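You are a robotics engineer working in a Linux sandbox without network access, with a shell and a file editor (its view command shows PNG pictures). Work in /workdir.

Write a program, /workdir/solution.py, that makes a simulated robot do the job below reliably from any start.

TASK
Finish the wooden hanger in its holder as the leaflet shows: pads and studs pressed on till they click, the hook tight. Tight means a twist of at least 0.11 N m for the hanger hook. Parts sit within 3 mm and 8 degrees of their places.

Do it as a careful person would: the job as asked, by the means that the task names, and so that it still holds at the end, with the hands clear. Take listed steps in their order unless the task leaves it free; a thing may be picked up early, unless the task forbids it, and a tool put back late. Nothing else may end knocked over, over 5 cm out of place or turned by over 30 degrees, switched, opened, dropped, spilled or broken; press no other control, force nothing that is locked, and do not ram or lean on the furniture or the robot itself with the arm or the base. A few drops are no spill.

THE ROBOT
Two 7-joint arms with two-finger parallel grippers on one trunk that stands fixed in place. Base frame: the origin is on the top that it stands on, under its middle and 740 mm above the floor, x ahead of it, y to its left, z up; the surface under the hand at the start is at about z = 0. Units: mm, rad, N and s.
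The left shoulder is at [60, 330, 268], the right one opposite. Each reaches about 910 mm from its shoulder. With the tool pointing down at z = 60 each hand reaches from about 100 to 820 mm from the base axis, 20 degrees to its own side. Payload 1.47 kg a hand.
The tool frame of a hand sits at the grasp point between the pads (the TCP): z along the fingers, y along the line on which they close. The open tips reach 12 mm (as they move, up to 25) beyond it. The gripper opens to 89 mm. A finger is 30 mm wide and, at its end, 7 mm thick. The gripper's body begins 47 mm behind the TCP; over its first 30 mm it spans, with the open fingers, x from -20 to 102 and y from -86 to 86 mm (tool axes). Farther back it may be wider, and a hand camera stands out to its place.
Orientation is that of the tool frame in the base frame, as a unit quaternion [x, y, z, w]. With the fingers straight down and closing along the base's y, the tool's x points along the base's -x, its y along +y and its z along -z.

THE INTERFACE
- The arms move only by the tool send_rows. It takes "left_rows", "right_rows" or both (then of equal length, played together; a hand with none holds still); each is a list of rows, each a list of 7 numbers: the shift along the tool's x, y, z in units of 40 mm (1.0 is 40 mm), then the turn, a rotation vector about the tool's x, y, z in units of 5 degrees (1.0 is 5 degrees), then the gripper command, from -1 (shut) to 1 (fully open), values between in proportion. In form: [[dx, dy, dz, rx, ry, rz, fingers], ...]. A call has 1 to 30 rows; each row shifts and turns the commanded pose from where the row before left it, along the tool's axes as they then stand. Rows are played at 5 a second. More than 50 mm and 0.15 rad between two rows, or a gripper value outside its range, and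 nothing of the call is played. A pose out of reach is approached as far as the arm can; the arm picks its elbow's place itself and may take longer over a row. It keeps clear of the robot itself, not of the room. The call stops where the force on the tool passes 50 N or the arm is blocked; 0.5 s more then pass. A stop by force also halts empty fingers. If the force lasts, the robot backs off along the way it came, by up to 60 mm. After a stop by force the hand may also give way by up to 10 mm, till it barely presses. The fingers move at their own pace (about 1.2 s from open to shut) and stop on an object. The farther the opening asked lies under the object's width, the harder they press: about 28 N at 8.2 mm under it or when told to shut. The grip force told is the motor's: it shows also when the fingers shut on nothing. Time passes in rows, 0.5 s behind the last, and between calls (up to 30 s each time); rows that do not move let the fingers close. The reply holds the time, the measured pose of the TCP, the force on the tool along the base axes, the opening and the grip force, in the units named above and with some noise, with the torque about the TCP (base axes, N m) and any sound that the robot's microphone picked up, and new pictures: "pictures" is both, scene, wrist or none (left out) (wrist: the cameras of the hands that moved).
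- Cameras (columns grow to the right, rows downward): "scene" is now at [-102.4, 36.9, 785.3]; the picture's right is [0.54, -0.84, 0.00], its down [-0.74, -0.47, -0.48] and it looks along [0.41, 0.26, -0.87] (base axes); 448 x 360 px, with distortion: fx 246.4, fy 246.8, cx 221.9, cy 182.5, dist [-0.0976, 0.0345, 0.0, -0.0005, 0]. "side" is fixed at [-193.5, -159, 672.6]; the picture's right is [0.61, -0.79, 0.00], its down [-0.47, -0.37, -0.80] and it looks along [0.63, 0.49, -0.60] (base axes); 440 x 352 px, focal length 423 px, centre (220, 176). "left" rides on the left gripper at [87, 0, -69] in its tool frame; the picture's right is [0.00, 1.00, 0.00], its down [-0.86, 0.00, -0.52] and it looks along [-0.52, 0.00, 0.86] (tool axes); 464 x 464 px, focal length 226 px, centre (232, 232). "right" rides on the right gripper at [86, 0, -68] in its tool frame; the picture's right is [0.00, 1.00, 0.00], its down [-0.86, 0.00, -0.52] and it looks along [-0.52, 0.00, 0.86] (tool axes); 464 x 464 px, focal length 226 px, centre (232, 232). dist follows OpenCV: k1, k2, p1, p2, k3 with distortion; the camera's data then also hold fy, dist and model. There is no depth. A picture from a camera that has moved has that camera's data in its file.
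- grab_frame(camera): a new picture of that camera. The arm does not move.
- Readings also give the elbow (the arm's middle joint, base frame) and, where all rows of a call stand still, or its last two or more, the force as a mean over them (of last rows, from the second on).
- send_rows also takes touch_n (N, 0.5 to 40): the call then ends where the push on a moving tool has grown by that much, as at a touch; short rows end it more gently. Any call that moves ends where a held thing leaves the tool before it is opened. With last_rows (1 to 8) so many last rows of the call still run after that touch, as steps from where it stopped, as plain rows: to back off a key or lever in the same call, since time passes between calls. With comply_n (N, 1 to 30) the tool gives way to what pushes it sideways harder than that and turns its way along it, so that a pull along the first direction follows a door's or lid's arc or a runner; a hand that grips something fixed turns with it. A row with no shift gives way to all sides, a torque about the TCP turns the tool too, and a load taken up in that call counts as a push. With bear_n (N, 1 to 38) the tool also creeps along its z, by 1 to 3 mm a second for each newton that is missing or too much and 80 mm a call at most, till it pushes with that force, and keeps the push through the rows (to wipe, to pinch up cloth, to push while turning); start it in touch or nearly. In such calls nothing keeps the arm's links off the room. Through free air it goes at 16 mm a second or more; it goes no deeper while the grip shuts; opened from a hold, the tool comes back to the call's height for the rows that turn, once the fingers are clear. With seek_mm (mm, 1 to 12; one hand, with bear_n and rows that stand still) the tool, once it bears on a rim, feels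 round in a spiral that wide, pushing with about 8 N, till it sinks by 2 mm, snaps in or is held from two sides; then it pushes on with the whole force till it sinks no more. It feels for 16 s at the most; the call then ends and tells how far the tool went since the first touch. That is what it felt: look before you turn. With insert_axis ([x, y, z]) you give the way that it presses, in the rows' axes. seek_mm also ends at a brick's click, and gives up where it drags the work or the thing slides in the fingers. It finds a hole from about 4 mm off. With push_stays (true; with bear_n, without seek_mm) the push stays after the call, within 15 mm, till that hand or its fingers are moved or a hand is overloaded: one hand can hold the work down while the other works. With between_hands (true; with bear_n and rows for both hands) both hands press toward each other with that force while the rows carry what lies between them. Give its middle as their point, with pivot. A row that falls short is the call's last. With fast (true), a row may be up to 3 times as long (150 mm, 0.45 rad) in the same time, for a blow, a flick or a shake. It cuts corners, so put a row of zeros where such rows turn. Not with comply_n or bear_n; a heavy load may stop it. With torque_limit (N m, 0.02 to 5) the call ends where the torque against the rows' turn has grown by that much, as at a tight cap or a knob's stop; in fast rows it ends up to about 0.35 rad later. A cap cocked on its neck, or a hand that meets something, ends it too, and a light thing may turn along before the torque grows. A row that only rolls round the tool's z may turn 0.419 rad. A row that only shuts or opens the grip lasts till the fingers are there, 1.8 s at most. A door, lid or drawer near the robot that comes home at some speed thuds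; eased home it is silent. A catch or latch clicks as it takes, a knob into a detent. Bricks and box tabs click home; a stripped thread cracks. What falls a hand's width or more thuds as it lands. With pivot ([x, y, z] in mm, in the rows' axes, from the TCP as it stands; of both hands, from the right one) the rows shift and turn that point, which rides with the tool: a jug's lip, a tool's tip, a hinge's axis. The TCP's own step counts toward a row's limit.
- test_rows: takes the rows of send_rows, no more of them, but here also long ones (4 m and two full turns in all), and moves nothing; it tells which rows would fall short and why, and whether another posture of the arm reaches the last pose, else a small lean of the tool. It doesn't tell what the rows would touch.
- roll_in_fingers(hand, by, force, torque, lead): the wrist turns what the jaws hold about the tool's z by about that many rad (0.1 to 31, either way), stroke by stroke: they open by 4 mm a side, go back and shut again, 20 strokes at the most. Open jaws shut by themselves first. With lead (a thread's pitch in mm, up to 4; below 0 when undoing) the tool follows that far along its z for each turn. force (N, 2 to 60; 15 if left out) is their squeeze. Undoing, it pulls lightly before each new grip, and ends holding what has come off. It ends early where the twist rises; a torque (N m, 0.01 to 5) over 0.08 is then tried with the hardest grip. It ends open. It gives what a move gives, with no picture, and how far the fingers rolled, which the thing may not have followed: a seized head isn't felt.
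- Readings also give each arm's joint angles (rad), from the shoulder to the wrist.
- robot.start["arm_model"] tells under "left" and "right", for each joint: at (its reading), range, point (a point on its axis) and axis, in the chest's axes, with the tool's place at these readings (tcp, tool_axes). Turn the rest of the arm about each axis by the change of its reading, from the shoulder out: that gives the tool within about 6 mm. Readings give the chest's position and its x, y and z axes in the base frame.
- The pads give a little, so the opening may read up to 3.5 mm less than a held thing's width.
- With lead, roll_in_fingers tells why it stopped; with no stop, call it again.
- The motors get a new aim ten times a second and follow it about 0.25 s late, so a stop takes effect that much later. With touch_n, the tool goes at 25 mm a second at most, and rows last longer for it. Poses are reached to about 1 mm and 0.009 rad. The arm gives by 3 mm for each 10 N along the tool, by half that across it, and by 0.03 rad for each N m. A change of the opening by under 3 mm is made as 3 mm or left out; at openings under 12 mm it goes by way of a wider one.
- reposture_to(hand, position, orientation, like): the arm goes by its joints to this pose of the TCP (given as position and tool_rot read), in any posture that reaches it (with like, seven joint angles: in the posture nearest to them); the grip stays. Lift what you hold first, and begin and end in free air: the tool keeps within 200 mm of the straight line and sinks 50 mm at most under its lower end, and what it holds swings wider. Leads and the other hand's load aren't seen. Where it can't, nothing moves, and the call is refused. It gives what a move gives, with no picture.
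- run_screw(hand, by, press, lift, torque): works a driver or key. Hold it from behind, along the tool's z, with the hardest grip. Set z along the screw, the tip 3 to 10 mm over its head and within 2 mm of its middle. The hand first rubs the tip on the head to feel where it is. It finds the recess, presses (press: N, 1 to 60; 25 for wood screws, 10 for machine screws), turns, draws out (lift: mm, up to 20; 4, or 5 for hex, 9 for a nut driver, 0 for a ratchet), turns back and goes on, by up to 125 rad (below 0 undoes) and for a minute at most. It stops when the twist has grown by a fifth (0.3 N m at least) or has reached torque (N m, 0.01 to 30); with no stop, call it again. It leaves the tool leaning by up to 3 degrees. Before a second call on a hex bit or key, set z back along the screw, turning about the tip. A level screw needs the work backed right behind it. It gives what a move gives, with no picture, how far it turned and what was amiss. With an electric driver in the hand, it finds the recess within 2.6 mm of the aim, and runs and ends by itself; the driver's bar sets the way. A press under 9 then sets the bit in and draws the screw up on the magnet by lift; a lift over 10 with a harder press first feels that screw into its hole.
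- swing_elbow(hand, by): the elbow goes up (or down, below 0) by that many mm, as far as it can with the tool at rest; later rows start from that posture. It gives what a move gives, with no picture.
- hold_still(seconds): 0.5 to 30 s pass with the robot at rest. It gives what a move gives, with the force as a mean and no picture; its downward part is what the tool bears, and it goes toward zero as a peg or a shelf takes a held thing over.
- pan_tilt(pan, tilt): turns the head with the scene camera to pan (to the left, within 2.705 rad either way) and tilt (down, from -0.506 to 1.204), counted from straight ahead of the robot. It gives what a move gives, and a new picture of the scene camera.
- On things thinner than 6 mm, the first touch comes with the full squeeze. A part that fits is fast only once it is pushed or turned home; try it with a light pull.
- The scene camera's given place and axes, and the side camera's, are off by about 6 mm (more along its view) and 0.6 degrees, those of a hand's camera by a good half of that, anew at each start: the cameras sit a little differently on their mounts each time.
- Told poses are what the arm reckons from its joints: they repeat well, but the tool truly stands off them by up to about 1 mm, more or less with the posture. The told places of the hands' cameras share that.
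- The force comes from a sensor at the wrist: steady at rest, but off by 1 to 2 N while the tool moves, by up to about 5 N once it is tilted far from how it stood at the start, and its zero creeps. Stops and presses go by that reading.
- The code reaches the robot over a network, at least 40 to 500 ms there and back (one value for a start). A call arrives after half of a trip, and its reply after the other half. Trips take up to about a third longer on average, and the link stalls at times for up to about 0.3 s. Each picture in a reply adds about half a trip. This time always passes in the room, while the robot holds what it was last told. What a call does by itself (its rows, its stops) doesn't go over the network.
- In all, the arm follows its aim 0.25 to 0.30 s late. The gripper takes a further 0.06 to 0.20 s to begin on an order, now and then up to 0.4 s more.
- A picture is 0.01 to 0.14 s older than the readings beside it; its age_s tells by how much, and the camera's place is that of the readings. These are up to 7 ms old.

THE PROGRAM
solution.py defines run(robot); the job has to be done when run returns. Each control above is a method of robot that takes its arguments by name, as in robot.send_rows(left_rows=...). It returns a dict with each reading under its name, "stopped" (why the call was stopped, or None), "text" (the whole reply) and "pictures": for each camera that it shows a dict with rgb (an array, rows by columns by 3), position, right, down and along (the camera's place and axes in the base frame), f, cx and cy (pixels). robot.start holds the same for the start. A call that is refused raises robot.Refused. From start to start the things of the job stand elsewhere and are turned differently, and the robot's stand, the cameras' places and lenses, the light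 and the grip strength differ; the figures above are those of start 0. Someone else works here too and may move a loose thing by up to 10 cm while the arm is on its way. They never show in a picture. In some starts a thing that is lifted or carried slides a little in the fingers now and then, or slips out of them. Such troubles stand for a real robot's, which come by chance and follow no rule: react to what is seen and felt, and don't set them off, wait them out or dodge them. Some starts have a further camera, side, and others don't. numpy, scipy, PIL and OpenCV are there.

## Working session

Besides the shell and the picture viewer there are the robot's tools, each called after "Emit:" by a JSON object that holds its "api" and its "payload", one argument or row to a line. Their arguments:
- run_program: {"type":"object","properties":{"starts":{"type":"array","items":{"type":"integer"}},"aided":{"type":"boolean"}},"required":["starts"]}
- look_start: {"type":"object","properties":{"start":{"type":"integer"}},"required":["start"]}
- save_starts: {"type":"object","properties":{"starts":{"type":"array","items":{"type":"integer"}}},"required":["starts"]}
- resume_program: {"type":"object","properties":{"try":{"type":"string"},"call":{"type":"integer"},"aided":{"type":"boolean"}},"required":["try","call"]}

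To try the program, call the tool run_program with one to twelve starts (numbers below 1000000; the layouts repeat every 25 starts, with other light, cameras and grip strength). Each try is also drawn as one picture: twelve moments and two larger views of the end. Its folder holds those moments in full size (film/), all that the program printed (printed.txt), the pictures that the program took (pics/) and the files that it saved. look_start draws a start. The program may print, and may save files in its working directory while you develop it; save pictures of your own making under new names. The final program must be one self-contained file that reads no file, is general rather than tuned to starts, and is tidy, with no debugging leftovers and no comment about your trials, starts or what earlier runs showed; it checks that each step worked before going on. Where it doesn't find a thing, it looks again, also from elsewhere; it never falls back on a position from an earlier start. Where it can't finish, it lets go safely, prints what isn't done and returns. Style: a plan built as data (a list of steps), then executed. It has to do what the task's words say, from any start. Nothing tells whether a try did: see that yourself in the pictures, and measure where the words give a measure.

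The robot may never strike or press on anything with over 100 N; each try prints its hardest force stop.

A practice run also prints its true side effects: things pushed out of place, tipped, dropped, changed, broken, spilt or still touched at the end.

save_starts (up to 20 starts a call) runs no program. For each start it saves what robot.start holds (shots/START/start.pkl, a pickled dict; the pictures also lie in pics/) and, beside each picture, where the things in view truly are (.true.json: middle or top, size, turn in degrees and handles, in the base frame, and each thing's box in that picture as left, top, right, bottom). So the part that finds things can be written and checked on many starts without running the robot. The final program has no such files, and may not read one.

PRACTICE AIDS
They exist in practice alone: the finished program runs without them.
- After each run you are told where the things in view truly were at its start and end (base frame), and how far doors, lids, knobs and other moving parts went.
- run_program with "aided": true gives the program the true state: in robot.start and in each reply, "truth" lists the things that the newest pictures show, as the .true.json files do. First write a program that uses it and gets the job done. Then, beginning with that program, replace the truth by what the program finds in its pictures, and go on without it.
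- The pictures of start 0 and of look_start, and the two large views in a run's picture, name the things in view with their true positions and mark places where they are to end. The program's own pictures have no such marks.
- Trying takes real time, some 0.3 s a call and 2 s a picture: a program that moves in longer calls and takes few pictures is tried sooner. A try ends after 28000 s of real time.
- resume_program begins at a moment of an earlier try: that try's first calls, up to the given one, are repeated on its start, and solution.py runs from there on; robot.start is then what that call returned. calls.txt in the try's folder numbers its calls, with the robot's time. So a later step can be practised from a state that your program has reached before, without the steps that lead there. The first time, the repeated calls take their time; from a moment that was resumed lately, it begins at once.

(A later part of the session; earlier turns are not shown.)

Emit:
{"api": "run_program", "payload": {
  "starts": [64,65,66,67,68,69,70,71,72,73,74,85],
  "aided": true
}}

```text
start 64: the program ran to its end; ended at 844 s after 456 calls; force stops 0; side effects: none; picture: runs/044_start64/film.png
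truly, at the start (base frame, mm): size ring middle [382.0, 369.0, 8.0], turned -175.0 degrees; shoulder pad middle [349.0, 287.0, 15.0], turned 178.0 degrees; strap stud middle [207.0, 443.0, 8.0], turned -92.0 degrees; shoulder pad middle [281.0, 329.0, 15.0], turned 170.0 degrees; strap stud middle [411.0, 450.0, 8.0], turned 152.0 degrees; hanger hook middle [356.0, 452.0, 7.0], turned 155.0 degrees; small wooden hanger middle [454.0, 389.0, 75.0], turned -100.0 degrees; small blue t-shirt middle [374.0, -134.0, 24.0], its own corners (two of the hem, then the upper outer ends) [[360.0, -109.0, 2.0], [327.0, -58.0, 3.0], [349.0, -53.0, 4.0], [421.0, -187.0, 1.0]], the middle of its top edge [401.0, -17.0, 2.0], 26% lying open; hanger leaflet middle [633.0, 312.0, 133.0], turned -99.0 degrees
truly, at the end (base frame, mm): size ring middle [454.0, 389.0, 118.0], turned 104.0 degrees; shoulder pad middle [476.0, 511.0, 53.0], turned -101.0 degrees; strap stud middle [442.0, 323.0, 91.0], turned -164.0 degrees; shoulder pad middle [432.0, 267.0, 53.0], turned 80.0 degrees; strap stud middle [465.0, 455.0, 91.0], turned 41.0 degrees; hanger hook middle [454.0, 389.0, 167.0], turned -99.0 degrees; folded orange t-shirt middle [288.0, -466.0, 30.0], turned -99.0 degrees; folded white t-shirt middle [294.0, -474.0, 10.0], turned -101.0 degrees; small blue t-shirt middle [374.0, -134.0, 24.0], its own corners (two of the hem, then the upper outer ends) [[360.0, -109.0, 2.0], [327.0, -58.0, 3.0], [349.0, -53.0, 4.0], [421.0, -187.0, 1.0]], the middle of its top edge [401.0, -17.0, 2.0], 26% lying open

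start 65: the program ran to its end; ended at 1127 s after 615 calls; force stops 0; side effects: none; picture: runs/044_start65/film.png
truly, at the start (base frame, mm): size ring middle [144.0, 481.0, 8.0], turned 131.0 degrees; shoulder pad middle [251.0, 233.0, 15.0], turned -144.0 degrees; strap stud middle [406.0, 486.0, 8.0], turned -56.0 degrees; shoulder pad middle [259.0, 387.0, 15.0], turned -61.0 degrees; strap stud middle [201.0, 298.0, 8.0], turned 63.0 degrees; hanger hook middle [165.0, 162.0, 7.0], turned -122.0 degrees; small blue t-shirt middle [417.0, -172.0, 24.0], its own corners (two of the hem, then the upper outer ends) [[397.0, -153.0, 2.0], [350.0, -113.0, 3.0], [370.0, -102.0, 4.0], [477.0, -211.0, 1.0]], the middle of its top edge [410.0, -53.0, 2.0], 26% lying open; small wooden hanger middle [346.0, 352.0, 75.0], turned -83.0 degrees; hanger leaflet middle [555.0, 382.0, 133.0], turned -87.0 degrees
truly, at the end (base frame, mm): size ring middle [346.0, 353.0, 118.0], turned 119.0 degrees; shoulder pad middle [359.0, 229.0, 53.0], turned 96.0 degrees; strap stud middle [339.0, 419.0, 91.0], turned 135.0 degrees; shoulder pad middle [332.0, 475.0, 53.0], turned 96.0 degrees; strap stud middle [353.0, 286.0, 91.0], turned 4.0 degrees; hanger hook middle [346.0, 352.0, 167.0], turned -84.0 degrees; folded orange t-shirt middle [428.0, -515.0, 30.0], turned -82.0 degrees; folded white t-shirt middle [436.0, -521.0, 10.0], turned -85.0 degrees; small blue t-shirt middle [417.0, -172.0, 24.0], its own corners (two of the hem, then the upper outer ends) [[397.0, -153.0, 2.0], [350.0, -113.0, 3.0], [370.0, -102.0, 4.0], [477.0, -211.0, 1.0]], the middle of its top edge [410.0, -53.0, 2.0], 26% lying open

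start 66: the program ran to its end; ended at 1055 s after 564 calls; force stops 0; side effects: none; picture: runs/044_start66/film.png
truly, at the start (base frame, mm): size ring middle [329.0, 314.0, 8.0], turned -20.0 degrees; shoulder pad middle [154.0, 148.0, 15.0], turned 109.0 degrees; strap stud middle [365.0, 473.0, 8.0], turned -167.0 degrees; shoulder pad middle [228.0, 315.0, 15.0], turned -71.0 degrees; strap stud middle [208.0, 517.0, 8.0], turned -81.0 degrees; hanger hook middle [280.0, 425.0, 7.0], turned -87.0 degrees; small wooden hanger middle [412.0, 338.0, 75.0], turned -91.0 degrees; small blue t-shirt middle [411.0, -191.0, 24.0], its own corners (two of the hem, then the upper outer ends) [[394.0, -169.0, 2.0], [353.0, -124.0, 3.0], [374.0, -115.0, 4.0], [466.0, -237.0, 1.0]], the middle of its top edge [421.0, -72.0, 2.0], 26% lying open; hanger leaflet middle [625.0, 310.0, 133.0], turned -95.0 degrees
truly, at the end (base frame, mm): size ring middle [412.0, 338.0, 118.0], turned -45.0 degrees; shoulder pad middle [408.0, 214.0, 53.0], turned 88.0 degrees; strap stud middle [413.0, 405.0, 91.0], turned 79.0 degrees; shoulder pad middle [415.0, 462.0, 53.0], turned 88.0 degrees; strap stud middle [410.0, 271.0, 91.0], turned 177.0 degrees; hanger hook middle [412.0, 338.0, 167.0], turned -90.0 degrees; folded orange t-shirt middle [377.0, -533.0, 30.0], turned -90.0 degrees; folded white t-shirt middle [384.0, -539.0, 10.0], turned -93.0 degrees; small blue t-shirt middle [411.0, -191.0, 24.0], its own corners (two of the hem, then the upper outer ends) [[394.0, -169.0, 2.0], [353.0, -124.0, 3.0], [374.0, -115.0, 4.0], [466.0, -237.0, 1.0]], the middle of its top edge [421.0, -72.0, 2.0], 26% lying open

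start 67: the program ran to its end; ended at 1176 s after 638 calls; force stops 0; side effects: none; picture: runs/044_start67/film.png
truly, at the start (base frame, mm): size ring middle [289.0, 238.0, 8.0], turned 72.0 degrees; shoulder pad middle [182.0, 462.0, 15.0], turned -22.0 degrees; strap stud middle [178.0, 241.0, 8.0], turned -91.0 degrees; shoulder pad middle [179.0, 154.0, 15.0], turned 136.0 degrees; strap stud middle [245.0, 336.0, 8.0], turned -161.0 degrees; hanger hook middle [227.0, 572.0, 7.0], turned 147.0 degrees; small blue t-shirt middle [446.0, -140.0, 24.0], its own corners (two of the hem, then the upper outer ends) [[424.0, -122.0, 2.0], [374.0, -87.0, 3.0], [393.0, -74.0, 4.0], [509.0, -172.0, 1.0]], the middle of its top edge [428.0, -21.0, 2.0], 26% lying open; hanger leaflet middle [553.0, 344.0, 133.0], turned -82.0 degrees; small wooden hanger middle [327.0, 376.0, 75.0], turned -78.0 degrees
truly, at the end (base frame, mm): size ring middle [328.0, 375.0, 118.0], turned 169.0 degrees; shoulder pad middle [303.0, 497.0, 53.0], turned -79.0 degrees; strap stud middle [341.0, 310.0, 91.0], turned -20.0 degrees; shoulder pad middle [352.0, 254.0, 53.0], turned -79.0 degrees; strap stud middle [314.0, 441.0, 91.0], turned 135.0 degrees; hanger hook middle [328.0, 375.0, 167.0], turned -78.0 degrees; folded orange t-shirt middle [488.0, -480.0, 30.0], turned -77.0 degrees; folded white t-shirt middle [496.0, -485.0, 10.0], turned -80.0 degrees; small blue t-shirt middle [446.0, -140.0, 24.0], its own corners (two of the hem, then the upper outer ends) [[424.0, -122.0, 2.0], [374.0, -87.0, 3.0], [393.0, -74.0, 4.0], [509.0, -172.0, 1.0]], the middle of its top edge [428.0, -21.0, 2.0], 26% lying open; cedar block middle [333.0, -731.0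, 9.0], turned -86.0 degrees

start 68: the program ran to its end; ended at 1102 s after 576 calls; force stops 0; side effects: none; picture: runs/044_start68/film.png
truly, at the start (base frame, mm): size ring middle [243.0, 455.0, 8.0], turned 78.0 degrees; shoulder pad middle [308.0, 441.0, 15.0], turned 113.0 degrees; strap stud middle [302.0, 309.0, 8.0], turned -119.0 degrees; shoulder pad middle [232.0, 278.0, 15.0], turned 80.0 degrees; strap stud middle [181.0, 249.0, 8.0], turned 118.0 degrees; hanger hook middle [251.0, 554.0, 7.0], turned -122.0 degrees; hanger leaflet middle [576.0, 223.0, 133.0], turned -93.0 degrees; small wooden hanger middle [394.0, 327.0, 75.0], turned -92.0 degrees; small blue t-shirt middle [388.0, -202.0, 24.0], its own corners (two of the hem, then the upper outer ends) [[372.0, -179.0, 2.0], [331.0, -134.0, 3.0], [352.0, -125.0, 4.0], [443.0, -248.0, 1.0]], the middle of its top edge [399.0, -82.0, 2.0], 26% lying open
truly, at the end (base frame, mm): size ring middle [394.0, 327.0, 118.0], turned -26.0 degrees; shoulder pad middle [398.0, 452.0, 53.0], turned -93.0 degrees; strap stud middle [396.0, 395.0, 91.0], turned -100.0 degrees; shoulder pad middle [389.0, 204.0, 53.0], turned 88.0 degrees; strap stud middle [391.0, 261.0, 91.0], turned -31.0 degrees; hanger hook middle [394.0, 328.0, 167.0], turned -92.0 degrees; folded orange t-shirt middle [350.0, -543.0, 30.0], turned -91.0 degrees; folded white t-shirt middle [357.0, -549.0, 10.0], turned -93.0 degrees; small blue t-shirt middle [388.0, -202.0, 24.0], its own corners (two of the hem, then the upper outer ends) [[372.0, -179.0, 2.0], [331.0, -134.0, 3.0], [352.0, -125.0, 4.0], [443.0, -248.0, 1.0]], the middle of its top edge [399.0, -82.0, 2.0], 26% lying open

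start 69: the program ran to its end; ended at 1046 s after 585 calls; force stops 0; side effects: none; picture: runs/044_start69/film.png
truly, at the start (base frame, mm): size ring middle [468.0, 617.0, 8.0], turned 47.0 degrees; shoulder pad middle [196.0, 433.0, 15.0], turned -167.0 degrees; strap stud middle [331.0, 118.0, 8.0], turned 164.0 degrees; shoulder pad middle [196.0, 341.0, 15.0], turned 15.0 degrees; strap stud middle [205.0, 600.0, 8.0], turned -24.0 degrees; hanger hook middle [291.0, 401.0, 7.0], turned -149.0 degrees; small blue t-shirt middle [398.0, -104.0, 24.0], its own corners (two of the hem, then the upper outer ends) [[381.0, -81.0, 2.0], [340.0, -36.0, 3.0], [361.0, -27.0, 4.0], [453.0, -150.0, 1.0]], the middle of its top edge [408.0, 16.0, 2.0], 26% lying open
truly, at the end (base frame, mm): size ring middle [399.0, 425.0, 118.0], turned 87.0 degrees; shoulder pad middle [402.0, 549.0, 53.0], turned -92.0 degrees; strap stud middle [397.0, 358.0, 91.0], turned 167.0 degrees; shoulder pad middle [395.0, 301.0, 53.0], turned -92.0 degrees; strap stud middle [400.0, 492.0, 91.0], turned 13.0 degrees; hanger hook middle [398.0, 425.0, 167.0], turned -90.0 degrees; folded orange t-shirt middle [363.0, -445.0, 30.0], turned -90.0 degrees; folded white t-shirt middle [370.0, -452.0, 10.0], turned -93.0 degrees; cedar block middle [156.0, -655.0, 9.0], turned -99.0 degrees

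start 70: the program ran to its end; ended at 900 s after 496 calls; force stops 0; side effects: none; picture: runs/044_start70/film.png
truly, at the start (base frame, mm): size ring middle [460.0, 559.0, 8.0], turned -156.0 degrees; shoulder pad middle [232.0, 456.0, 15.0], turned -49.0 degrees; strap stud middle [159.0, 205.0, 8.0], turned 60.0 degrees; shoulder pad middle [137.0, 394.0, 15.0], turned 119.0 degrees; strap stud middle [397.0, 109.0, 8.0], turned 109.0 degrees; hanger hook middle [315.0, 331.0, 41.0], turned 12.0 degrees; small blue t-shirt middle [347.0, -161.0, 24.0], its own corners (two of the hem, then the upper outer ends) [[331.0, -138.0, 2.0], [292.0, -91.0, 3.0], [313.0, -83.0, 4.0], [401.0, -208.0, 1.0]], the middle of its top edge [361.0, -42.0, 2.0], 26% lying open; small wooden hanger middle [366.0, 368.0, 75.0], turned -93.0 degrees; hanger leaflet middle [589.0, 353.0, 133.0], turned -92.0 degrees
truly, at the end (base frame, mm): size ring middle [366.0, 369.0, 118.0], turned -96.0 degrees; shoulder pad middle [373.0, 492.0, 53.0], turned -94.0 degrees; strap stud middle [370.0, 435.0, 91.0], turned 123.0 degrees; shoulder pad middle [358.0, 245.0, 53.0], turned -94.0 degrees; strap stud middle [362.0, 302.0, 91.0], turned -82.0 degrees; hanger hook middle [366.0, 369.0, 167.0], turned -93.0 degrees; folded orange t-shirt middle [301.0, -501.0, 30.0], turned -92.0 degrees; folded white t-shirt middle [308.0, -507.0, 10.0], turned -95.0 degrees; small blue t-shirt middle [347.0, -161.0, 24.0], its own corners (two of the hem, then the upper outer ends) [[331.0, -138.0, 2.0], [292.0, -91.0, 3.0], [313.0, -83.0, 4.0], [401.0, -208.0, 1.0]], the middle of its top edge [361.0, -42.0, 2.0], 26% lying open

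start 71: the program ran to its end; ended at 1136 s after 602 calls; force stops 0; side effects: none; picture: runs/044_start71/film.png
truly, at the start (base frame, mm): size ring middle [279.0, 368.0, 8.0], turned 2.0 degrees; shoulder pad middle [114.0, 171.0, 15.0], turned -134.0 degrees; strap stud middle [247.0, 169.0, 8.0], turned 119.0 degrees; shoulder pad middle [282.0, 274.0, 15.0], turned -88.0 degrees; strap stud middle [312.0, 94.0, 8.0], turned -107.0 degrees; hanger hook middle [223.0, 466.0, 7.0], turned -50.0 degrees; small blue t-shirt middle [397.0, -197.0, 24.0], its own corners (two of the hem, then the upper outer ends) [[378.0, -177.0, 2.0], [333.0, -135.0, 3.0], [354.0, -125.0, 4.0], [456.0, -238.0, 1.0]], the middle of its top edge [396.0, -78.0, 2.0], 26% lying open; hanger leaflet middle [532.0, 311.0, 133.0], turned -94.0 degrees; small wooden hanger middle [351.0, 329.0, 75.0], turned -86.0 degrees
truly, at the end (base frame, mm): size ring middle [351.0, 329.0, 118.0], turned 41.0 degrees; shoulder pad middle [358.0, 205.0, 53.0], turned 94.0 degrees; strap stud middle [347.0, 396.0, 91.0], turned 146.0 degrees; shoulder pad middle [343.0, 453.0, 53.0], turned 93.0 degrees; strap stud middle [355.0, 262.0, 91.0], turned 4.0 degrees; hanger hook middle [350.0, 329.0, 167.0], turned -86.0 degrees; folded orange t-shirt middle [393.0, -541.0, 30.0], turned -85.0 degrees; folded white t-shirt middle [400.0, -546.0, 10.0], turned -88.0 degrees; small blue t-shirt middle [397.0, -197.0, 24.0], its own corners (two of the hem, then the upper outer ends) [[378.0, -177.0, 2.0], [333.0, -135.0, 3.0], [354.0, -125.0, 4.0], [456.0, -238.0, 1.0]], the middle of its top edge [396.0, -78.0, 2.0], 26% lying open

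start 72: the program ran to its end; ended at 980 s after 532 calls; force stops 0; side effects: none; picture: runs/044_start72/film.png
truly, at the start (base frame, mm): size ring middle [247.0, 579.0, 8.0], turned -135.0 degrees; shoulder pad middle [234.0, 418.0, 15.0], turned 120.0 degrees; strap stud middle [278.0, 312.0, 8.0], turned -36.0 degrees; shoulder pad middle [193.0, 265.0, 15.0], turned -53.0 degrees; strap stud middle [272.0, 152.0, 8.0], turned 36.0 degrees; hanger hook middle [331.0, 355.0, 7.0], turned -170.0 degrees; small blue t-shirt middle [376.0, -160.0, 24.0], its own corners (two of the hem, then the upper outer ends) [[360.0, -137.0, 2.0], [320.0, -90.0, 3.0], [341.0, -82.0, 4.0], [429.0, -207.0, 1.0]], the middle of its top edge [389.0, -41.0, 2.0], 26% lying open; hanger leaflet middle [569.0, 292.0, 133.0], turned -98.0 degrees; small wooden hanger middle [393.0, 369.0, 75.0], turned -93.0 degrees
truly, at the end (base frame, mm): size ring middle [393.0, 369.0, 118.0], turned 142.0 degrees; shoulder pad middle [400.0, 493.0, 53.0], turned 87.0 degrees; strap stud middle [397.0, 436.0, 91.0], turned 80.0 degrees; shoulder pad middle [385.0, 245.0, 53.0], turned -93.0 degrees; strap stud middle [389.0, 302.0, 91.0], turned -32.0 degrees; hanger hook middle [393.0, 369.0, 167.0], turned -97.0 degrees; folded orange t-shirt middle [331.0, -500.0, 30.0], turned -92.0 degrees; folded white t-shirt middle [337.0, -507.0, 10.0], turned -94.0 degrees; small blue t-shirt middle [376.0, -160.0, 24.0], its own corners (two of the hem, then the upper outer ends) [[360.0, -137.0, 2.0], [320.0, -90.0, 3.0], [341.0, -82.0, 4.0], [429.0, -207.0, 1.0]], the middle of its top edge [389.0, -41.0, 2.0], 26% lying open

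start 73: the program ran to its end; ended at 1078 s after 573 calls; force stops 0; side effects: none; picture: runs/044_start73/film.png
truly, at the start (base frame, mm): size ring middle [194.0, 303.0, 8.0], turned 147.0 degrees; shoulder pad middle [117.0, 461.0, 15.0], turned 1.0 degrees; strap stud middle [260.0, 455.0, 8.0], turned -116.0 degrees; shoulder pad middle [292.0, 270.0, 15.0], turned 94.0 degrees; strap stud middle [185.0, 536.0, 8.0], turned 106.0 degrees; hanger hook middle [343.0, 493.0, 7.0], turned -37.0 degrees; hanger leaflet middle [565.0, 208.0, 133.0], turned -97.0 degrees; small blue t-shirt middle [366.0, -181.0, 24.0], its own corners (two of the hem, then the upper outer ends) [[350.0, -158.0, 2.0], [311.0, -111.0, 3.0], [333.0, -103.0, 4.0], [419.0, -229.0, 1.0]], the middle of its top edge [381.0, -62.0, 2.0], 26% lying open; small wooden hanger middle [388.0, 348.0, 75.0], turned -94.0 degrees
truly, at the end (base frame, mm): size ring middle [388.0, 348.0, 118.0], turned 174.0 degrees; shoulder pad middle [380.0, 224.0, 53.0], turned 86.0 degrees; strap stud middle [393.0, 415.0, 91.0], turned 176.0 degrees; shoulder pad middle [397.0, 472.0, 53.0], turned -94.0 degrees; strap stud middle [384.0, 281.0, 91.0], turned -6.0 degrees; hanger hook middle [388.0, 348.0, 167.0], turned -92.0 degrees; folded orange t-shirt middle [318.0, -520.0, 30.0], turned -92.0 degrees; folded white t-shirt middle [324.0, -527.0, 10.0], turned -95.0 degrees; small blue t-shirt middle [366.0, -181.0, 24.0], its own corners (two of the hem, then the upper outer ends) [[350.0, -158.0, 2.0], [311.0, -111.0, 3.0], [333.0, -103.0, 4.0], [419.0, -229.0, 1.0]], the middle of its top edge [381.0, -62.0, 2.0], 26% lying open

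start 74: the program ran to its end; ended at 988 s after 541 calls; force stops 0; side effects: none; picture: runs/044_start74/film.png
truly, at the start (base frame, mm): size ring middle [253.0, 488.0, 8.0], turned 22.0 degrees; shoulder pad middle [261.0, 273.0, 15.0], turned -167.0 degrees; strap stud middle [282.0, 397.0, 8.0], turned -48.0 degrees; shoulder pad middle [146.0, 420.0, 15.0], turned -84.0 degrees; strap stud middle [160.0, 493.0, 8.0], turned -153.0 degrees; hanger hook middle [296.0, 573.0, 7.0], turned 171.0 degrees; small blue t-shirt middle [395.0, -34.0, 24.0], its own corners (two of the hem, then the upper outer ends) [[377.0, -13.0, 2.0], [334.0, 30.0, 3.0], [354.0, 40.0, 4.0], [453.0, -76.0, 1.0]], the middle of its top edge [398.0, 86.0, 2.0], 26% lying open
truly, at the end (base frame, mm): size ring middle [364.0, 494.0, 118.0], turned -15.0 degrees; shoulder pad middle [368.0, 370.0, 53.0], turned 92.0 degrees; strap stud middle [361.0, 561.0, 91.0], turned 32.0 degrees; shoulder pad middle [359.0, 618.0, 53.0], turned -88.0 degrees; strap stud middle [366.0, 427.0, 91.0], turned -1.0 degrees; hanger hook middle [363.0, 494.0, 167.0], turned -87.0 degrees; folded orange t-shirt middle [382.0, -377.0, 30.0], turned -86.0 degrees; folded white t-shirt middle [389.0, -383.0, 10.0], turned -89.0 degrees; cedar block middle [187.0, -599.0, 9.0], turned -96.0 degrees; wool soap middle [77.0, -603.0, 10.0], turned -82.0 degrees

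start 85: the program ran to its end; ended at 1408 s after 1053 calls; force stops 0; side effects: none; picture: runs/044_start85/film.png
truly, at the start (base frame, mm): size ring middle [35.0, 553.0, 8.0], turned -137.0 degrees; shoulder pad middle [5.0, 470.0, 15.0], turned -92.0 degrees; strap stud middle [219.0, 350.0, 8.0], turned 42.0 degrees; shoulder pad middle [150.0, 399.0, 15.0], turned -57.0 degrees; strap stud middle [219.0, 202.0, 8.0], turned -154.0 degrees; hanger hook middle [100.0, 625.0, 2.0], turned 1.0 degrees; small blue t-shirt middle [388.0, -74.0, 24.0], its own corners (two of the hem, then the upper outer ends) [[365.0, -57.0, 2.0], [314.0, -25.0, 3.0], [331.0, -11.0, 4.0], [453.0, -103.0, 1.0]], the middle of its top edge [364.0, 43.0, 2.0], 26% lying open; small wooden hanger middle [245.0, 435.0, 75.0], turned -76.0 degrees
truly, at the end (base frame, mm): size ring middle [245.0, 435.0, 118.0], turned -131.0 degrees; shoulder pad middle [275.0, 315.0, 53.0], turned 104.0 degrees; strap stud middle [228.0, 501.0, 91.0], turned 152.0 degrees; shoulder pad middle [214.0, 556.0, 53.0], turned -76.0 degrees; strap stud middle [261.0, 371.0, 91.0], turned -113.0 degrees; hanger hook middle [245.0, 436.0, 167.0], turned -75.0 degrees; folded orange t-shirt middle [447.0, -412.0, 30.0], turned -74.0 degrees; folded white t-shirt middle [455.0, -417.0, 10.0], turned -77.0 degrees; cedar block middle [303.0, -670.0, 9.0], turned -84.0 degrees; wool soap middle [197.0, -698.0, 10.0], turned -70.0 degrees
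```

```bash
cd /workdir; python3 sm.py 044 c | sed 's/ veto left/v/g; s/ short left/s/g'
```

```text
64: <>|Sst|Tst|Fst|Tst|Fst c19|Fpa c30|Fpa c28|Fsi|Tho|Fho TIGHT True 0.23 0.5 OK cpu 162
65: <>|Sst|Tst|Fst c30vv|Sst|Tst|Fst c29|Spa|Fpa c30xx|Spa|Fpa c18|Ssi|Fsix|Sho|Tho !hook~x|Tho|Fho TIGHT True 0.21 -1.4 OK cpu 284
66: <>|Sst|Tst|Fst c30|Sst|Tst|Fst c28|Spa|Fpa c17|Spa|Fpa c30|Fsi|Sho|Tho|Fho TIGHT True 0.22 -0.2 OK cpu 171
67: <>|Sst|Sst|Tst|Fst c23|Sst !SLIPxxxx|Sst|Tst|Fst c18|Spa|Fpa !SLIP|Fpa c30|Spa !SLIP|Fpa c26|Fsi|Sho|Tho|Fho TIGHT True 0.25 -0.4 OK cpu 168
68: <>x|Sst !fingers_closed_to_0.0_mm_on_xx|Sst|Tst|Fst c23|Tst|Fst c24|Fpa c24|Spa|Fpa c30|Fsix|Sho|Sho|Tho|Fho TIGHT True 0.24 -1.3 OK cpu 179
69: <>|Tst|Fst c16|Sst !SLIPxx|Sst|Tst|Fst c25|Spa|Fpa c30|Spa|Fpa c26|Fsi|Sho|Tho|Fho TIGHT True 0.25 0.4 OK cpu 197
70: <>vv|Sst|Tst|Fst c29|Tst|Fst c22|Spa|Fpa c17|Spa !pad~xxx|Spa|Fpa c23|Fsi|Fho TIGHT True 0.26 -0.5 OK cpu 201
71: <>|Tst !stud~xxx|Sst|Tstx|Fst c23x|Sst|Tstx|Fst c24|Spa|Fpa c24|Spa|Fpa c31|Fsi|Sho|Tho|Fho TIGHT True 0.23 -0.6 OK cpu 191
72: <>|Sst|Tst|Fst c17|Tst|Fst c10|Spa|Fpa c24|Spa|Fpa c17|Fsi|Sho|Tho|Fho TIGHT True 0.26 -5.4 OK cpu 184
73: <>|Sst|Tst|Fst c16|Sst|Tst|Fst c23|Fpa c24|Spa|Fpa c16|Ssi|Fsi|Shox|Tho|Fho TIGHT True 0.21 0.1 OK cpu 191
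74: <>|Tst|Fst c17|Sst|Tst|Fst c24|Spa|Fpa c17|Spa|Fpa c23|Fsi|Sho|Tho|Fho TIGHT True 0.27 -0.0 OK cpu 196
85: <>|Sst|Tst|Fst c30|Sst|Tst|Fst c24vvvvvvvvvvvvvvvvvvvvvvvvvvvvvvvvvvvvvv|Spa !fingers_met_something_on_thevvvvvvvvvvvvvvvvvvvvvvvvvvvvvvvvvvv|Spa !fingers_met_something_on_thevvvvvvvvvvvvvvvvvvvvvvvvvvvvvvvvvvvvvvvvvv|Spa !fingers_met_something_on_thevvvvvvvvvvvvvvvvvvvvvvvvvvvvvv|Spa !fingers_met_something_on_thevvvvvvvvvvvvvvvvvvvvvvvvvvvvvvvvvvvvvvv|Spassssssssssssssss !lear_way_for_the_armvvvvvvvvvvvvvvvvvvvvvvvvvvvvvvvvvvvvv|Spa !fingers_met_something_on_thevvvvvvvvvvvvvvvvvvvvvvvvvvvvvvvvvvvvvv|Spa|Fpa c23s|Spa|Fpa c19|Fsi|Sho|Tho|Fho TIGHT True 0.22 -0.6 OK cpu 314
```

```bash
cd /workdir && grep -v -E "veto|short" runs/044_start85/log.txt | sed -n '30,75p' | cut -c1-170; grep -h "SHIFT pad" runs/0{30_start10,31_start35,35_start60}/log.txt; grep veto runs/044_start85/log.txt | head -38 | awk '{printf "%s/%s ",$3,$4}'; echo; tail -16 runs/044_start72/log.txt | cut -c1-170
```

```text
 see [31, 32] True pad upright [149.6 397.6 123.4] 0.91  ([150.0, 399.0, 15.0], -57.0, 0)
t=469.1 left SHIFT pad r121b48z33y64p38 w 44 62 -> r278b-24z33y102p38 [310. 195.  90.]
 see [31, 32, 33] True pad upright [150.  396.8 123.3] 0.92  ([150.0, 399.0, 15.0], -57.0, 0)
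!! press on the left pad: the fingers met something on their way to the pad
 see [34, 35] True pad upright [149.3 398.2 123.2] 0.91  ([150.0, 399.0, 15.0], -57.0, 0)
t=518.2 left SHIFT pad r116b48z32y-105p-52 w 36 44 -> r307b-22z32y-68p-52 [345. 195.  90.]
 see [34, 35, 36] True pad upright [149.4 398.8 123. ] 0.92  ([150.0, 399.0, 15.0], -57.0, 0)
    touc5 [144.6 424.3  52.6] F [-1.2 -0.8  0.3] o 44.4   
!! press on the left pad: the fingers met something on their way to the pad
 see [37, 38] True pad upright [149.2 397.6 123. ] 0.92  ([150.0, 399.0, 15.0], -57.0, 0)
t=586.8 left SHIFT pad r121b48z33y-117p-38 w 44 62 -> r300b-15z33y-87p-38 [345. 230.  90.]
 see [37, 38, 39] True pad upright [149.6 398.2 123.1] 0.92  ([150.0, 399.0, 15.0], -57.0, 0)
!! press on the left pad: the fingers met something on their way to the pad
 see [40, 41] True pad upright [149.1 399.  123.3] 0.91  ([150.0, 399.0, 15.0], -57.0, 0)
t=641.9 left SHIFT pad r116b47z32y-104p-52 w 36 44 -> r308b-22z32y-68p-52 [345. 195.  90.]
 see [40, 41, 42] True pad upright [149.1 399.4 122.8] 0.92  ([150.0, 399.0, 15.0], -57.0, 0)
    touc5 [146.2 422.7  53.1] F [-0.8 -0.9  0.2] o 44.4   
!! press on the left pad: the fingers met something on their way to the pad
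 see [43, 44] True pad upright [149.5 397.  122.9] 0.91  ([150.0, 399.0, 15.0], -57.0, 0)
t=704.8 left SHIFT pad r120b48z31y-116p-52 w 44 62 -> r300b-30z31y-87p-52 [310. 160.  75.]
  reposture left None r300b48z400y-116p-0
!! press on the left pad: no clear way for the arm
 see [43, 44] True pad upright [149.5 397.  122.9] 0.91  ([150.0, 399.0, 15.0], -57.0, 0)
t=741.6 left SHIFT pad r116b48z33y-105p-45 w 36 44 -> r312b-21z33y-84p-45 [345. 195.  75.]
 see [43, 44, 45] True pad upright [149.9 397.6 122.9] 0.92  ([150.0, 399.0, 15.0], -57.0, 0)
    touc5 [144.8 424.6  53.6] F [-1.  -0.7  0.7] o 44.4   
!! press on the left pad: the fingers met something on their way to the pad
 see [46, 47] True pad upright [148.8 398.7 123. ] 0.91  ([150.0, 399.0, 15.0], -57.0, 0)
t=794.5 left SHIFT pad r122b50z33y62p30 w 44 62 -> r293b-15z33y108p30 [345. 230. 105.]
 see [46, 47, 48] True pad upright [150.  397.8 122.8] 0.92  ([150.0, 399.0, 15.0], -57.0, 0)
 see [49, 50] True pad upright [344.3 227.2  95.1] 0.91  ([345.0, 228.0, 15.0], -85.0, 0)
t=842.8 left FIT pad r302b-20z32y115p-0 w 36 56 -> r273b56z70y49p-0 [213.7 555.8 104.5]
 see [49, 50, 51] True pad upright [344.5 227.4  94.9] 0.92  ([345.0, 228.0, 15.0], -85.0, 0)
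  held 52 [213.4 555.7 124.7] 36.0 ([213.0, 556.0, 108.0], -76.0, 0)
    touc2.5 [-0.3  0.3  7.9] F [ 0.5 -0.7  0.2] o 36.0   
    bear8 seek4 [ 0.7 -0.2  0.7] F [ 0.8 -0.6  0.7] o 36.0   it sank and bea 
    top 1.2
    touc27.1 [213.6 555.2  92.1] F [-1.4  1.2 23.9] o 0.0 snap  
 see [53, 54] True pad upright [  6.5 470.1  88.3] 0.91  ([5.0, 470.0, 15.0], -92.0, 0)
t=913.8 left SHIFT pad r156b110z33y-22p27 w 36 54 -> r280b139z33y11p27 [-145.  510.  150.]
 see [53, 54, 55] True pad upright [  6.3 468.8  88.1] 0.92  ([5.0, 470.0, 15.0], -92.0, 0)
 see [56, 57] True pad upright [-143.9  511.6  149.7] 0.9  ([-146.0, 511.0, 15.0], -30.0, 0)
t=958.3 left FIT pad r273b138z32y11p-0 w 36 56 -> r216b-4z70y-72p-0 [276.  315.8 -75.5]
 see [56, 57, 58] True pad upright [-144.5  511.9  149.9] 0.91  ([-146.0, 511.0, 15.0], -30.0, 0)
  held 59 [276.9 315.7 124.9] 36.0 ([277.0, 314.0, 108.0], 105.0, 0)
    touc2.5 [-0.4  0.5  0.5] F [ 0.4 -0.7  0.5] o 36.0   
t=491.0 left SHIFT pad r151b112z33y-24p30 w 36 54 -> r275b139z33y26p30 [-145.  510.  165.]
t=617.9 left SHIFT pad r119b47z30y-116p-58 w 44 52 -> r305b-29z30y62p-58 [ 345.  195. -135.]
t=891.2 left SHIFT pad r117b49z32y-106p-52 w 36 44 -> r306b-21z32y-69p-52 [345. 195.  90.]
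t=1034.5 left SHIFT pad r153b111z33y-22p30 w 36 54 -> r275b139z33y11p30 [-145.  510.  150.]
t=1235.4 left SHIFT pad r287b-2z28y-161p-0 w 49 67 -> r302b-19z28y-149p-0 [345. 230.  90.]
t=971.7 left SHIFT pad r120b48z33y64p38 w 44 52 -> r293b-15z33y109p38 [345. 230. 105.]
t=1114.0 left SHIFT pad r269b55z79y-128p-0 w 36 54 -> r273b139z29y-124p-0 [-145.  510. -165.]
t=1138.1 left SHIFT pad r270b56z67y50p-0 w 36 54 -> r273b139z29y56p-0 [-145.  510. -165.]
t=1255.1 left SHIFT pad r156b111z33y-23p30 w 36 54 -> r280b139z33y11p30 [-145.  510.  150.]
t=1471.1 left SHIFT pad r436b55z29y-129p-0 w 42 60 -> r302b-19z29y-146p-0 [345. 230. -75.]
r115b47z32y-103p-52/54 r115b46z33y-102p-45/54 r115b47z33y-104p-45/54 r116b48z32y-104p-52/54 r114b44z32y-100p-52/54 r116b48z33y-105p-45/54 r116b49z32y-106p-52/54 r115b47z33y76p38/54 r113b42z31y-99p-58/54 r115b47z33y-104p-38/54 r116b49z33y74p38/54 r116b49z33y-106p-38/54 r113b41z32y-98p-52/54 r117b44z33y68p38/62 r115b42z33y71p38/62 r117b44z33y-112p-38/62 r115b42z33y-109p-38/62 r118b45z33y67p38/62 r118b45z32y-113p-45/62 r117b50z33y73p38/54 r118b45z33y-113p-38/62 r118b46z31y-114p-52/62 r113b39z31y-96p-58/54 r116b42z32y-110p-45/62 r119b46z30y-114p-58/62 r119b46z32y-114p-45/62 r119b47z33y66p38/62 r119b47z33y-114p-38/62 r119b47z31y-115p-52/62 r115b47z32y-103p-52/44 r116b43z31y-111p-52/62 r120b47z30y-115p-58/62 r120b47z32y-115p-45/62 r116b48z32y-104p-52/44 r113b39z33y73p38/62 r115b46z33y-102p-45/44 r113b39z33y-107p-38/62 r115b47z33y-104p-45/44 
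 see [46, 47, 48] True hook lying right [330.7 355.8 -82.1] 0.7  ([331.0, 355.0, 7.0], -170.0, 97)
 see [49, 50] True hook lying right [344.   90.8  35.2] 0.6  ([344.0, 91.0, 7.0], -55.0, 97)
t=722.7 left TURN hook r374b-39z26y74p-63 w 16 38 -> r352b-41z28y71p34 [310.  90. -60.]
 see [49, 50, 51] True hook lying right [344.   90.8  34.6] 0.62  ([344.0, 91.0, 7.0], -55.0, 97)
 see [52, 53] True hook upright [311.1  90.3 -65. ] 0.81  ([312.0, 91.0, 41.0], -64.0, 0)
t=777.4 left FIT hook r347b-44z65y-21p-0 w 4 40 -> r335b7z191y-90p-0 [392.7 368.7 -83.1]
 see [52, 53, 54] True hook upright [311.4  90.4 -64.9] 0.83  ([312.0, 91.0, 41.0], -64.0, 0)
  held 55 [392.3 368.4 245. ] 4.0 ([393.0, 368.0, 222.0], -84.0, 1)
    touc2.5 [ 0.2  0.6 11.2] F [ 0.1 -0.4  0.2] o 4.0   
    bear5 seek4 [-1.3  0.7  3.5] F [ 0.1 -0.3  0.3] o 4.0   it sank and bea 
    touc2.5 [-1.2  1.8  3.4] F [ 0.  -0.3  0.1] o 4.0   
    touc2.5 [-1.3 -2.1  3.6] F [ 0.5 -0.4  0.1] o 4.0   
    torq0.1 [-0.2 -0.2 -0.1] F [-0.1 -0.7  0.1] o 4.0   the torque grew 
    TIGHT True 0.26 -5.4
!! The hanger is finished.
cpu 184
```

```bash
cd /workdir && ls && wc -l src/*.py && cat src/40_kinematics.py
```

```text
build.sh
cal.py
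dev.py
e.py
e1.py
e10.py
e2.py
e3.py
e4.py
e5.py
e6.py
e7.py
e8.py
e9.py
ed.py
exp_base.py
hts.py
kin0.py
last.sh
layouts.py
lib.py
mc.py
mc2.py
mc3.py
mont.py
offs.py
p1.txt
p2.txt
pert.py
pics
plantest.py
r2.py
rect.py
runs
sfm.py
sfm0.pkl
shots
show_truth.py
sm.py
sn.py
snaps.py
solution.py
src
src_bak_022
src_bak_032
src_bak_036
start0
stress.py
t.py
t1.py
t2.py
t3.py
t4.py
t5.py
t6.py
t7.py
t8.py
t9.py
tail.py
tidy1.py
tidy2.py
tidy3.py
tidy4.py
tidy5.py
truthlib.py
unused.py
v
why.py
wm.py
   80 src/00_head.py
  146 src/10_shapes.py
  234 src/15_parts.py
   85 src/30_world.py
  188 src/40_kinematics.py
  141 src/50_planner.py
  184 src/60_arm.py
  387 src/65_vision.py
  164 src/70_eyes.py
  356 src/80_job.py
 1965 total

# ---------------------------------------------------------------- the arm's reach

ARM_RADII = np.array([75, 70, 70, 72, 78])
JOINT_MARGINS = np.array([0.2, 0.2, 0.2, 0.015, 0.2, 0.2])
MOST_ROLL = 2.9             # of the last joint
SAFE_HEIGHT = 330.0
EASY_RADIUS = 260.0


class Chain:
    """Kinematics of one arm, for many postures at once.

    A stance gives a tool pose by its radius and bearing from the arm's foot, its height,
    its yaw counted from that bearing, and its pitch.
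    """

    def __init__(self, model, chest):
        self.rest = np.array(model["at"])
        self.low, self.high = np.array(model["range"]).T
        self.points = apply(chest, model["point"])
        self.axes = unit(np.array(model["axis"]) @ chest[:3, :3].T)
        self.foot = self.points[0] * (1, 1, 0)
        self.tool = chest @ pose(model["tcp"], Rotation.from_matrix(np.array(model["tool_axes"]).T).as_rotvec())
        self.missed = []        # poses that the arm did not get to, though they seemed in reach
        self.twists = np.zeros((7, 4, 4))
        for twist, axis, point in zip(self.twists, self.axes, self.points):
            twist[:3, :3] = np.cross(np.eye(3), axis)
            twist[:3, 3] = -twist[:3, :3] @ point

    def stances(self, tools):
        x, y, z = np.moveaxis(tools[..., :3, 3] - self.foot, -1, 0)
        bearing = np.arctan2(y, x)
        yaw = np.arctan2(tools[..., 0, 1], -tools[..., 1, 1])
        pitch = np.arctan2(-tools[..., 2, 0], -tools[..., 2, 2])
        return np.stack([np.hypot(x, y), bearing, z, wrap(yaw - bearing), pitch], -1)

    def tools(self, stances):
        radius, bearing, z, yaw, pitch = np.reshape(stances, (-1, 5)).T
        tools = np.tile(np.eye(4), (len(z), 1, 1))
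        tools[:, :3, :3] = Rotation.from_euler("ZXY", np.c_[bearing + yaw, np.full(len(z), np.pi), -pitch]).as_matrix()
        tools[:, :3, 3] = self.foot + np.c_[radius * np.cos(bearing), radius * np.sin(bearing), z]
        return tools.reshape(*np.shape(stances)[:-1], 4, 4)

    def between(self, stances):
        """A pose for each row of the way through these stances."""
        steps = [stances[:1]]
        for first, second in zip(stances, stances[1:]):
            change = second - first
            length = np.linalg.norm(change[:3] * (1, max(first[0], second[0]), 1))
            count = np.ceil(max(length / 24, np.hypot(change[1] + change[3], change[4]) / 0.12))
            steps.append(np.linspace(first, second, int(count) + 1)[1:])
        return self.tools(np.vstack(steps))

    def above(self, tools, height):
        """The poses that much higher; near the arm's foot also farther out, to keep the wrist off the shoulder."""
        outward = (tools[..., :3, 3] - self.foot) * (1, 1, 0)
        slant = np.clip((145 - np.linalg.norm(outward, axis=-1, keepdims=True)) / 60, 0, 0.5)
        return moved(tools, height * (UP + slant * unit(outward)))

    def high_above(self, tool):
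        """A pose, about over this one, where the arm has room to change its posture."""
        _, bearing, _, yaw, _ = self.stances(tool)
        return self.tools(np.array([300, bearing, SAFE_HEIGHT + 70, np.clip(yaw, -2.8, 2.8), 0]))

    def effort(self, tool, tools):
        """A rough measure of how far the arm has to go from one pose to others."""
        return np.linalg.norm((self.stances(tools) - self.stances(tool)) * (0.003, 1, 0.003, 0.4, 0.6), axis=-1)

    def forward(self, angles):
        """Tool poses, and a point on each joint's axis with its direction."""
        frame = np.eye(4)
        points, axes = [], []
        for change, twist, point, axis in zip((angles - self.rest).T, self.twists, self.points, self.axes):
            change = change[:, None, None]
            frame = frame @ (np.eye(4) + np.sin(change) * twist + (1 - np.cos(change)) * (twist @ twist))
            points.append(frame[:, :3, :3] @ point + frame[:, :3, 3])
            axes.append(frame[:, :3, :3] @ axis)
        return frame @ self.tool, np.stack(points, 1), np.stack(axes, 1)

    def solve(self, goals, angles, rounds, most_roll=MOST_ROLL):
        """Postures near the given ones that reach the goals, and how far they missed in the last round.

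        Where a joint can turn no further, the others stand in for it.
        """
        low, high = np.r_[self.low[:6], -most_roll], np.r_[self.high[:6], most_roll]
        for _ in range(rounds):
            tools, points, axes = self.forward(angles)
            turn = Rotation.from_matrix(goals[:, :3, :3] @ np.swapaxes(tools[:, :3, :3], 1, 2)).as_rotvec()
            error = np.hstack([(goals[:, :3, 3] - tools[:, :3, 3]) / 250, turn])
            slope = np.concatenate([np.cross(axes, tools[:, None, :3, 3] - points) / 250, axes], 2)
            for _ in range(2):
                damped = np.swapaxes(slope, 1, 2) @ slope + 1e-3 * np.eye(6)
                step = (slope @ np.linalg.solve(damped, error[..., None]))[..., 0]
                slope[np.where(step > 0, angles >= high, angles <= low)] = 0
            step /= np.maximum(1, np.abs(step).max(1, keepdims=True) / 0.4)
            angles = np.clip(angles + step, low, high)
        return angles, 250 * np.linalg.norm(error, axis=1)

    def postures(self, tools):
        """The elbow-up postures for these tool poses, and which of them are in reach."""
        goals = self.stances(tools)
        sense = np.sign(self.axes[0, 2])
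        angles = np.tile([0, -0.55, 0, 2.55, 0, 1.15, 0], (len(goals), 1))
        angles[:, 0], angles[:, 6] = sense * goals[:, 1], -sense * np.clip(goals[:, 3], -2.9, 2.9)
        starts = self.stances(self.forward(angles)[0])
        for share in np.linspace(0.2, 1, 5):
            angles, _ = self.solve(self.tools(starts + share * (goals - starts)), angles, 2)
        angles, miss = self.solve(tools, angles, 5)
        return angles, miss < 0.5

    def elbow_swing(self, angles):
        """How far the arm's plane leans to the side."""
        points = self.forward(angles)[1]
        return np.abs(np.arcsin(unit(np.cross(points[:, 3] - points[:, 0], points[:, 5] - points[:, 0]))[:, 2]))

    def links(self, angles):
        """Middles of the balls that cover the arm from the elbow to the wrist."""
        points = self.forward(angles)[1]
        return np.linspace(points[:, 3], points[:, 5], len(ARM_RADII), axis=1)


class Space:
    """Where an arm can go among the things on the table, with these balls (tool frame) for its hand and load."""

    def __init__(self, chain, world, without=()):
        self.chain, self.world, self.solids = chain, world, world.obstacles(without)

    def hand_gaps(self, tools, cover):
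        """A row for each pose, with the gap to each obstacle."""
        return self.world.clearance(apply(tools, cover[:, :3]), cover[:, 3], self.solids + self.world.robot_berth)

    def near_robot(self, tool, cover):
        """Whether it is in doubt that the robot lets its hand come so near itself."""
        return self.hand_gaps(tool[None], cover)[0, len(self.solids):-1].min() < 10

    def arm_gaps(self, angles):
        return self.world.clearance(self.chain.links(angles), ARM_RADII, self.solids)

    def ease(self, tools, cover):
        """From 0 to 1 for poses that are barely to easily reached; below 0 for those that are not."""
        chain, gaps = self.chain, self.hand_gaps(tools, cover)
        berth = gaps[:, len(self.solids):-1]
        berth[:] = np.maximum(berth, 1 + berth / BERTH)
        ease = np.minimum(gaps.min(1) / 10, 6 * (MOST_ROLL - np.abs(chain.stances(tools)[:, 3])))
        for missed in chain.missed:
            ease[(np.linalg.norm((tools - missed)[:, :3, 3], axis=1) < 6)
                 & (np.linalg.norm(turn_between(missed, tools), axis=1) < 6 * DEG)] = -1
        for lift in (0, HOVER):
            left = np.flatnonzero(ease > 0)
            if len(left):
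                angles, reached = chain.postures(chain.above(tools[left], lift))
                slack = (np.minimum(angles - chain.low, chain.high - angles)[:, :6] - JOINT_MARGINS).min(1)
                margins = [ease[left], self.arm_gaps(angles).min(1) / 10, 6 * slack, 4 * (angles[:, 5] - 0.15),
                           4 * (45 * DEG - chain.elbow_swing(angles))]
                ease[left] = np.where(reached, np.min(margins, axis=0), -1)
        return ease

    def routes(self, start, angles, goal, cover, hover=0.0):
        """Clear ways, the lowest first and as a pose for each row, to where the hand can sink by hover to the goal.

        They keep off each obstacle by a margin, or by as much as their ends do.
        """
        over = self.chain.above(goal, hover)
        first, last = self.chain.stances(start), self.chain.stances(over)
        lowest = min(first[2], last[2])
        margins = np.minimum(6, self.hand_gaps(np.array([start, over]), cover).min(0)) - 0.5
        for height in [lowest] + [z for z in (110, 150, 190, 240, 290, SAFE_HEIGHT + 40) if z > lowest + 10]:
            ends = [np.array([*end[:2], max(end[2], height), *end[3:]]) for end in (first, last)]
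            eased = [np.array([max(end[0], EASY_RADIUS), *end[1:4], 0]) for end in ends]
            drawn_in = [np.array([EASY_RADIUS, *end[1:]]) for end in eased]
            swerving = [np.add(ends, (0, swerve, 0, 0, 0)) for swerve in (-0.15, 0.15)]
            for middle in ([], [(eased[0] + eased[1]) / 2], eased, drawn_in, *swerving):
                tools = self.chain.between([first, ends[0], *middle, ends[1], last])
                clear = (self.hand_gaps(tools, cover) > margins).all()
                if clear and self.followed([*tools, (over + goal) / 2, goal], angles):
                    yield tools

    def followed(self, tools, angles):
        """Whether the arm, starting from these angles, can follow the poses, stays clear and keeps its wrist bent."""
        track = [angles[None]]
        for tool in tools:
            angles, miss = self.chain.solve(tool[None], track[-1], 4, self.chain.high[6])
            if miss[0] > 2 or abs(angles[0, 5]) < min(0.15, abs(track[0][0, 5]) - 0.05):
                return False
            track.append(angles)
        return (self.arm_gaps(np.vstack(track)) > np.minimum(0, self.arm_gaps(track[0]) - 1)).all()
```

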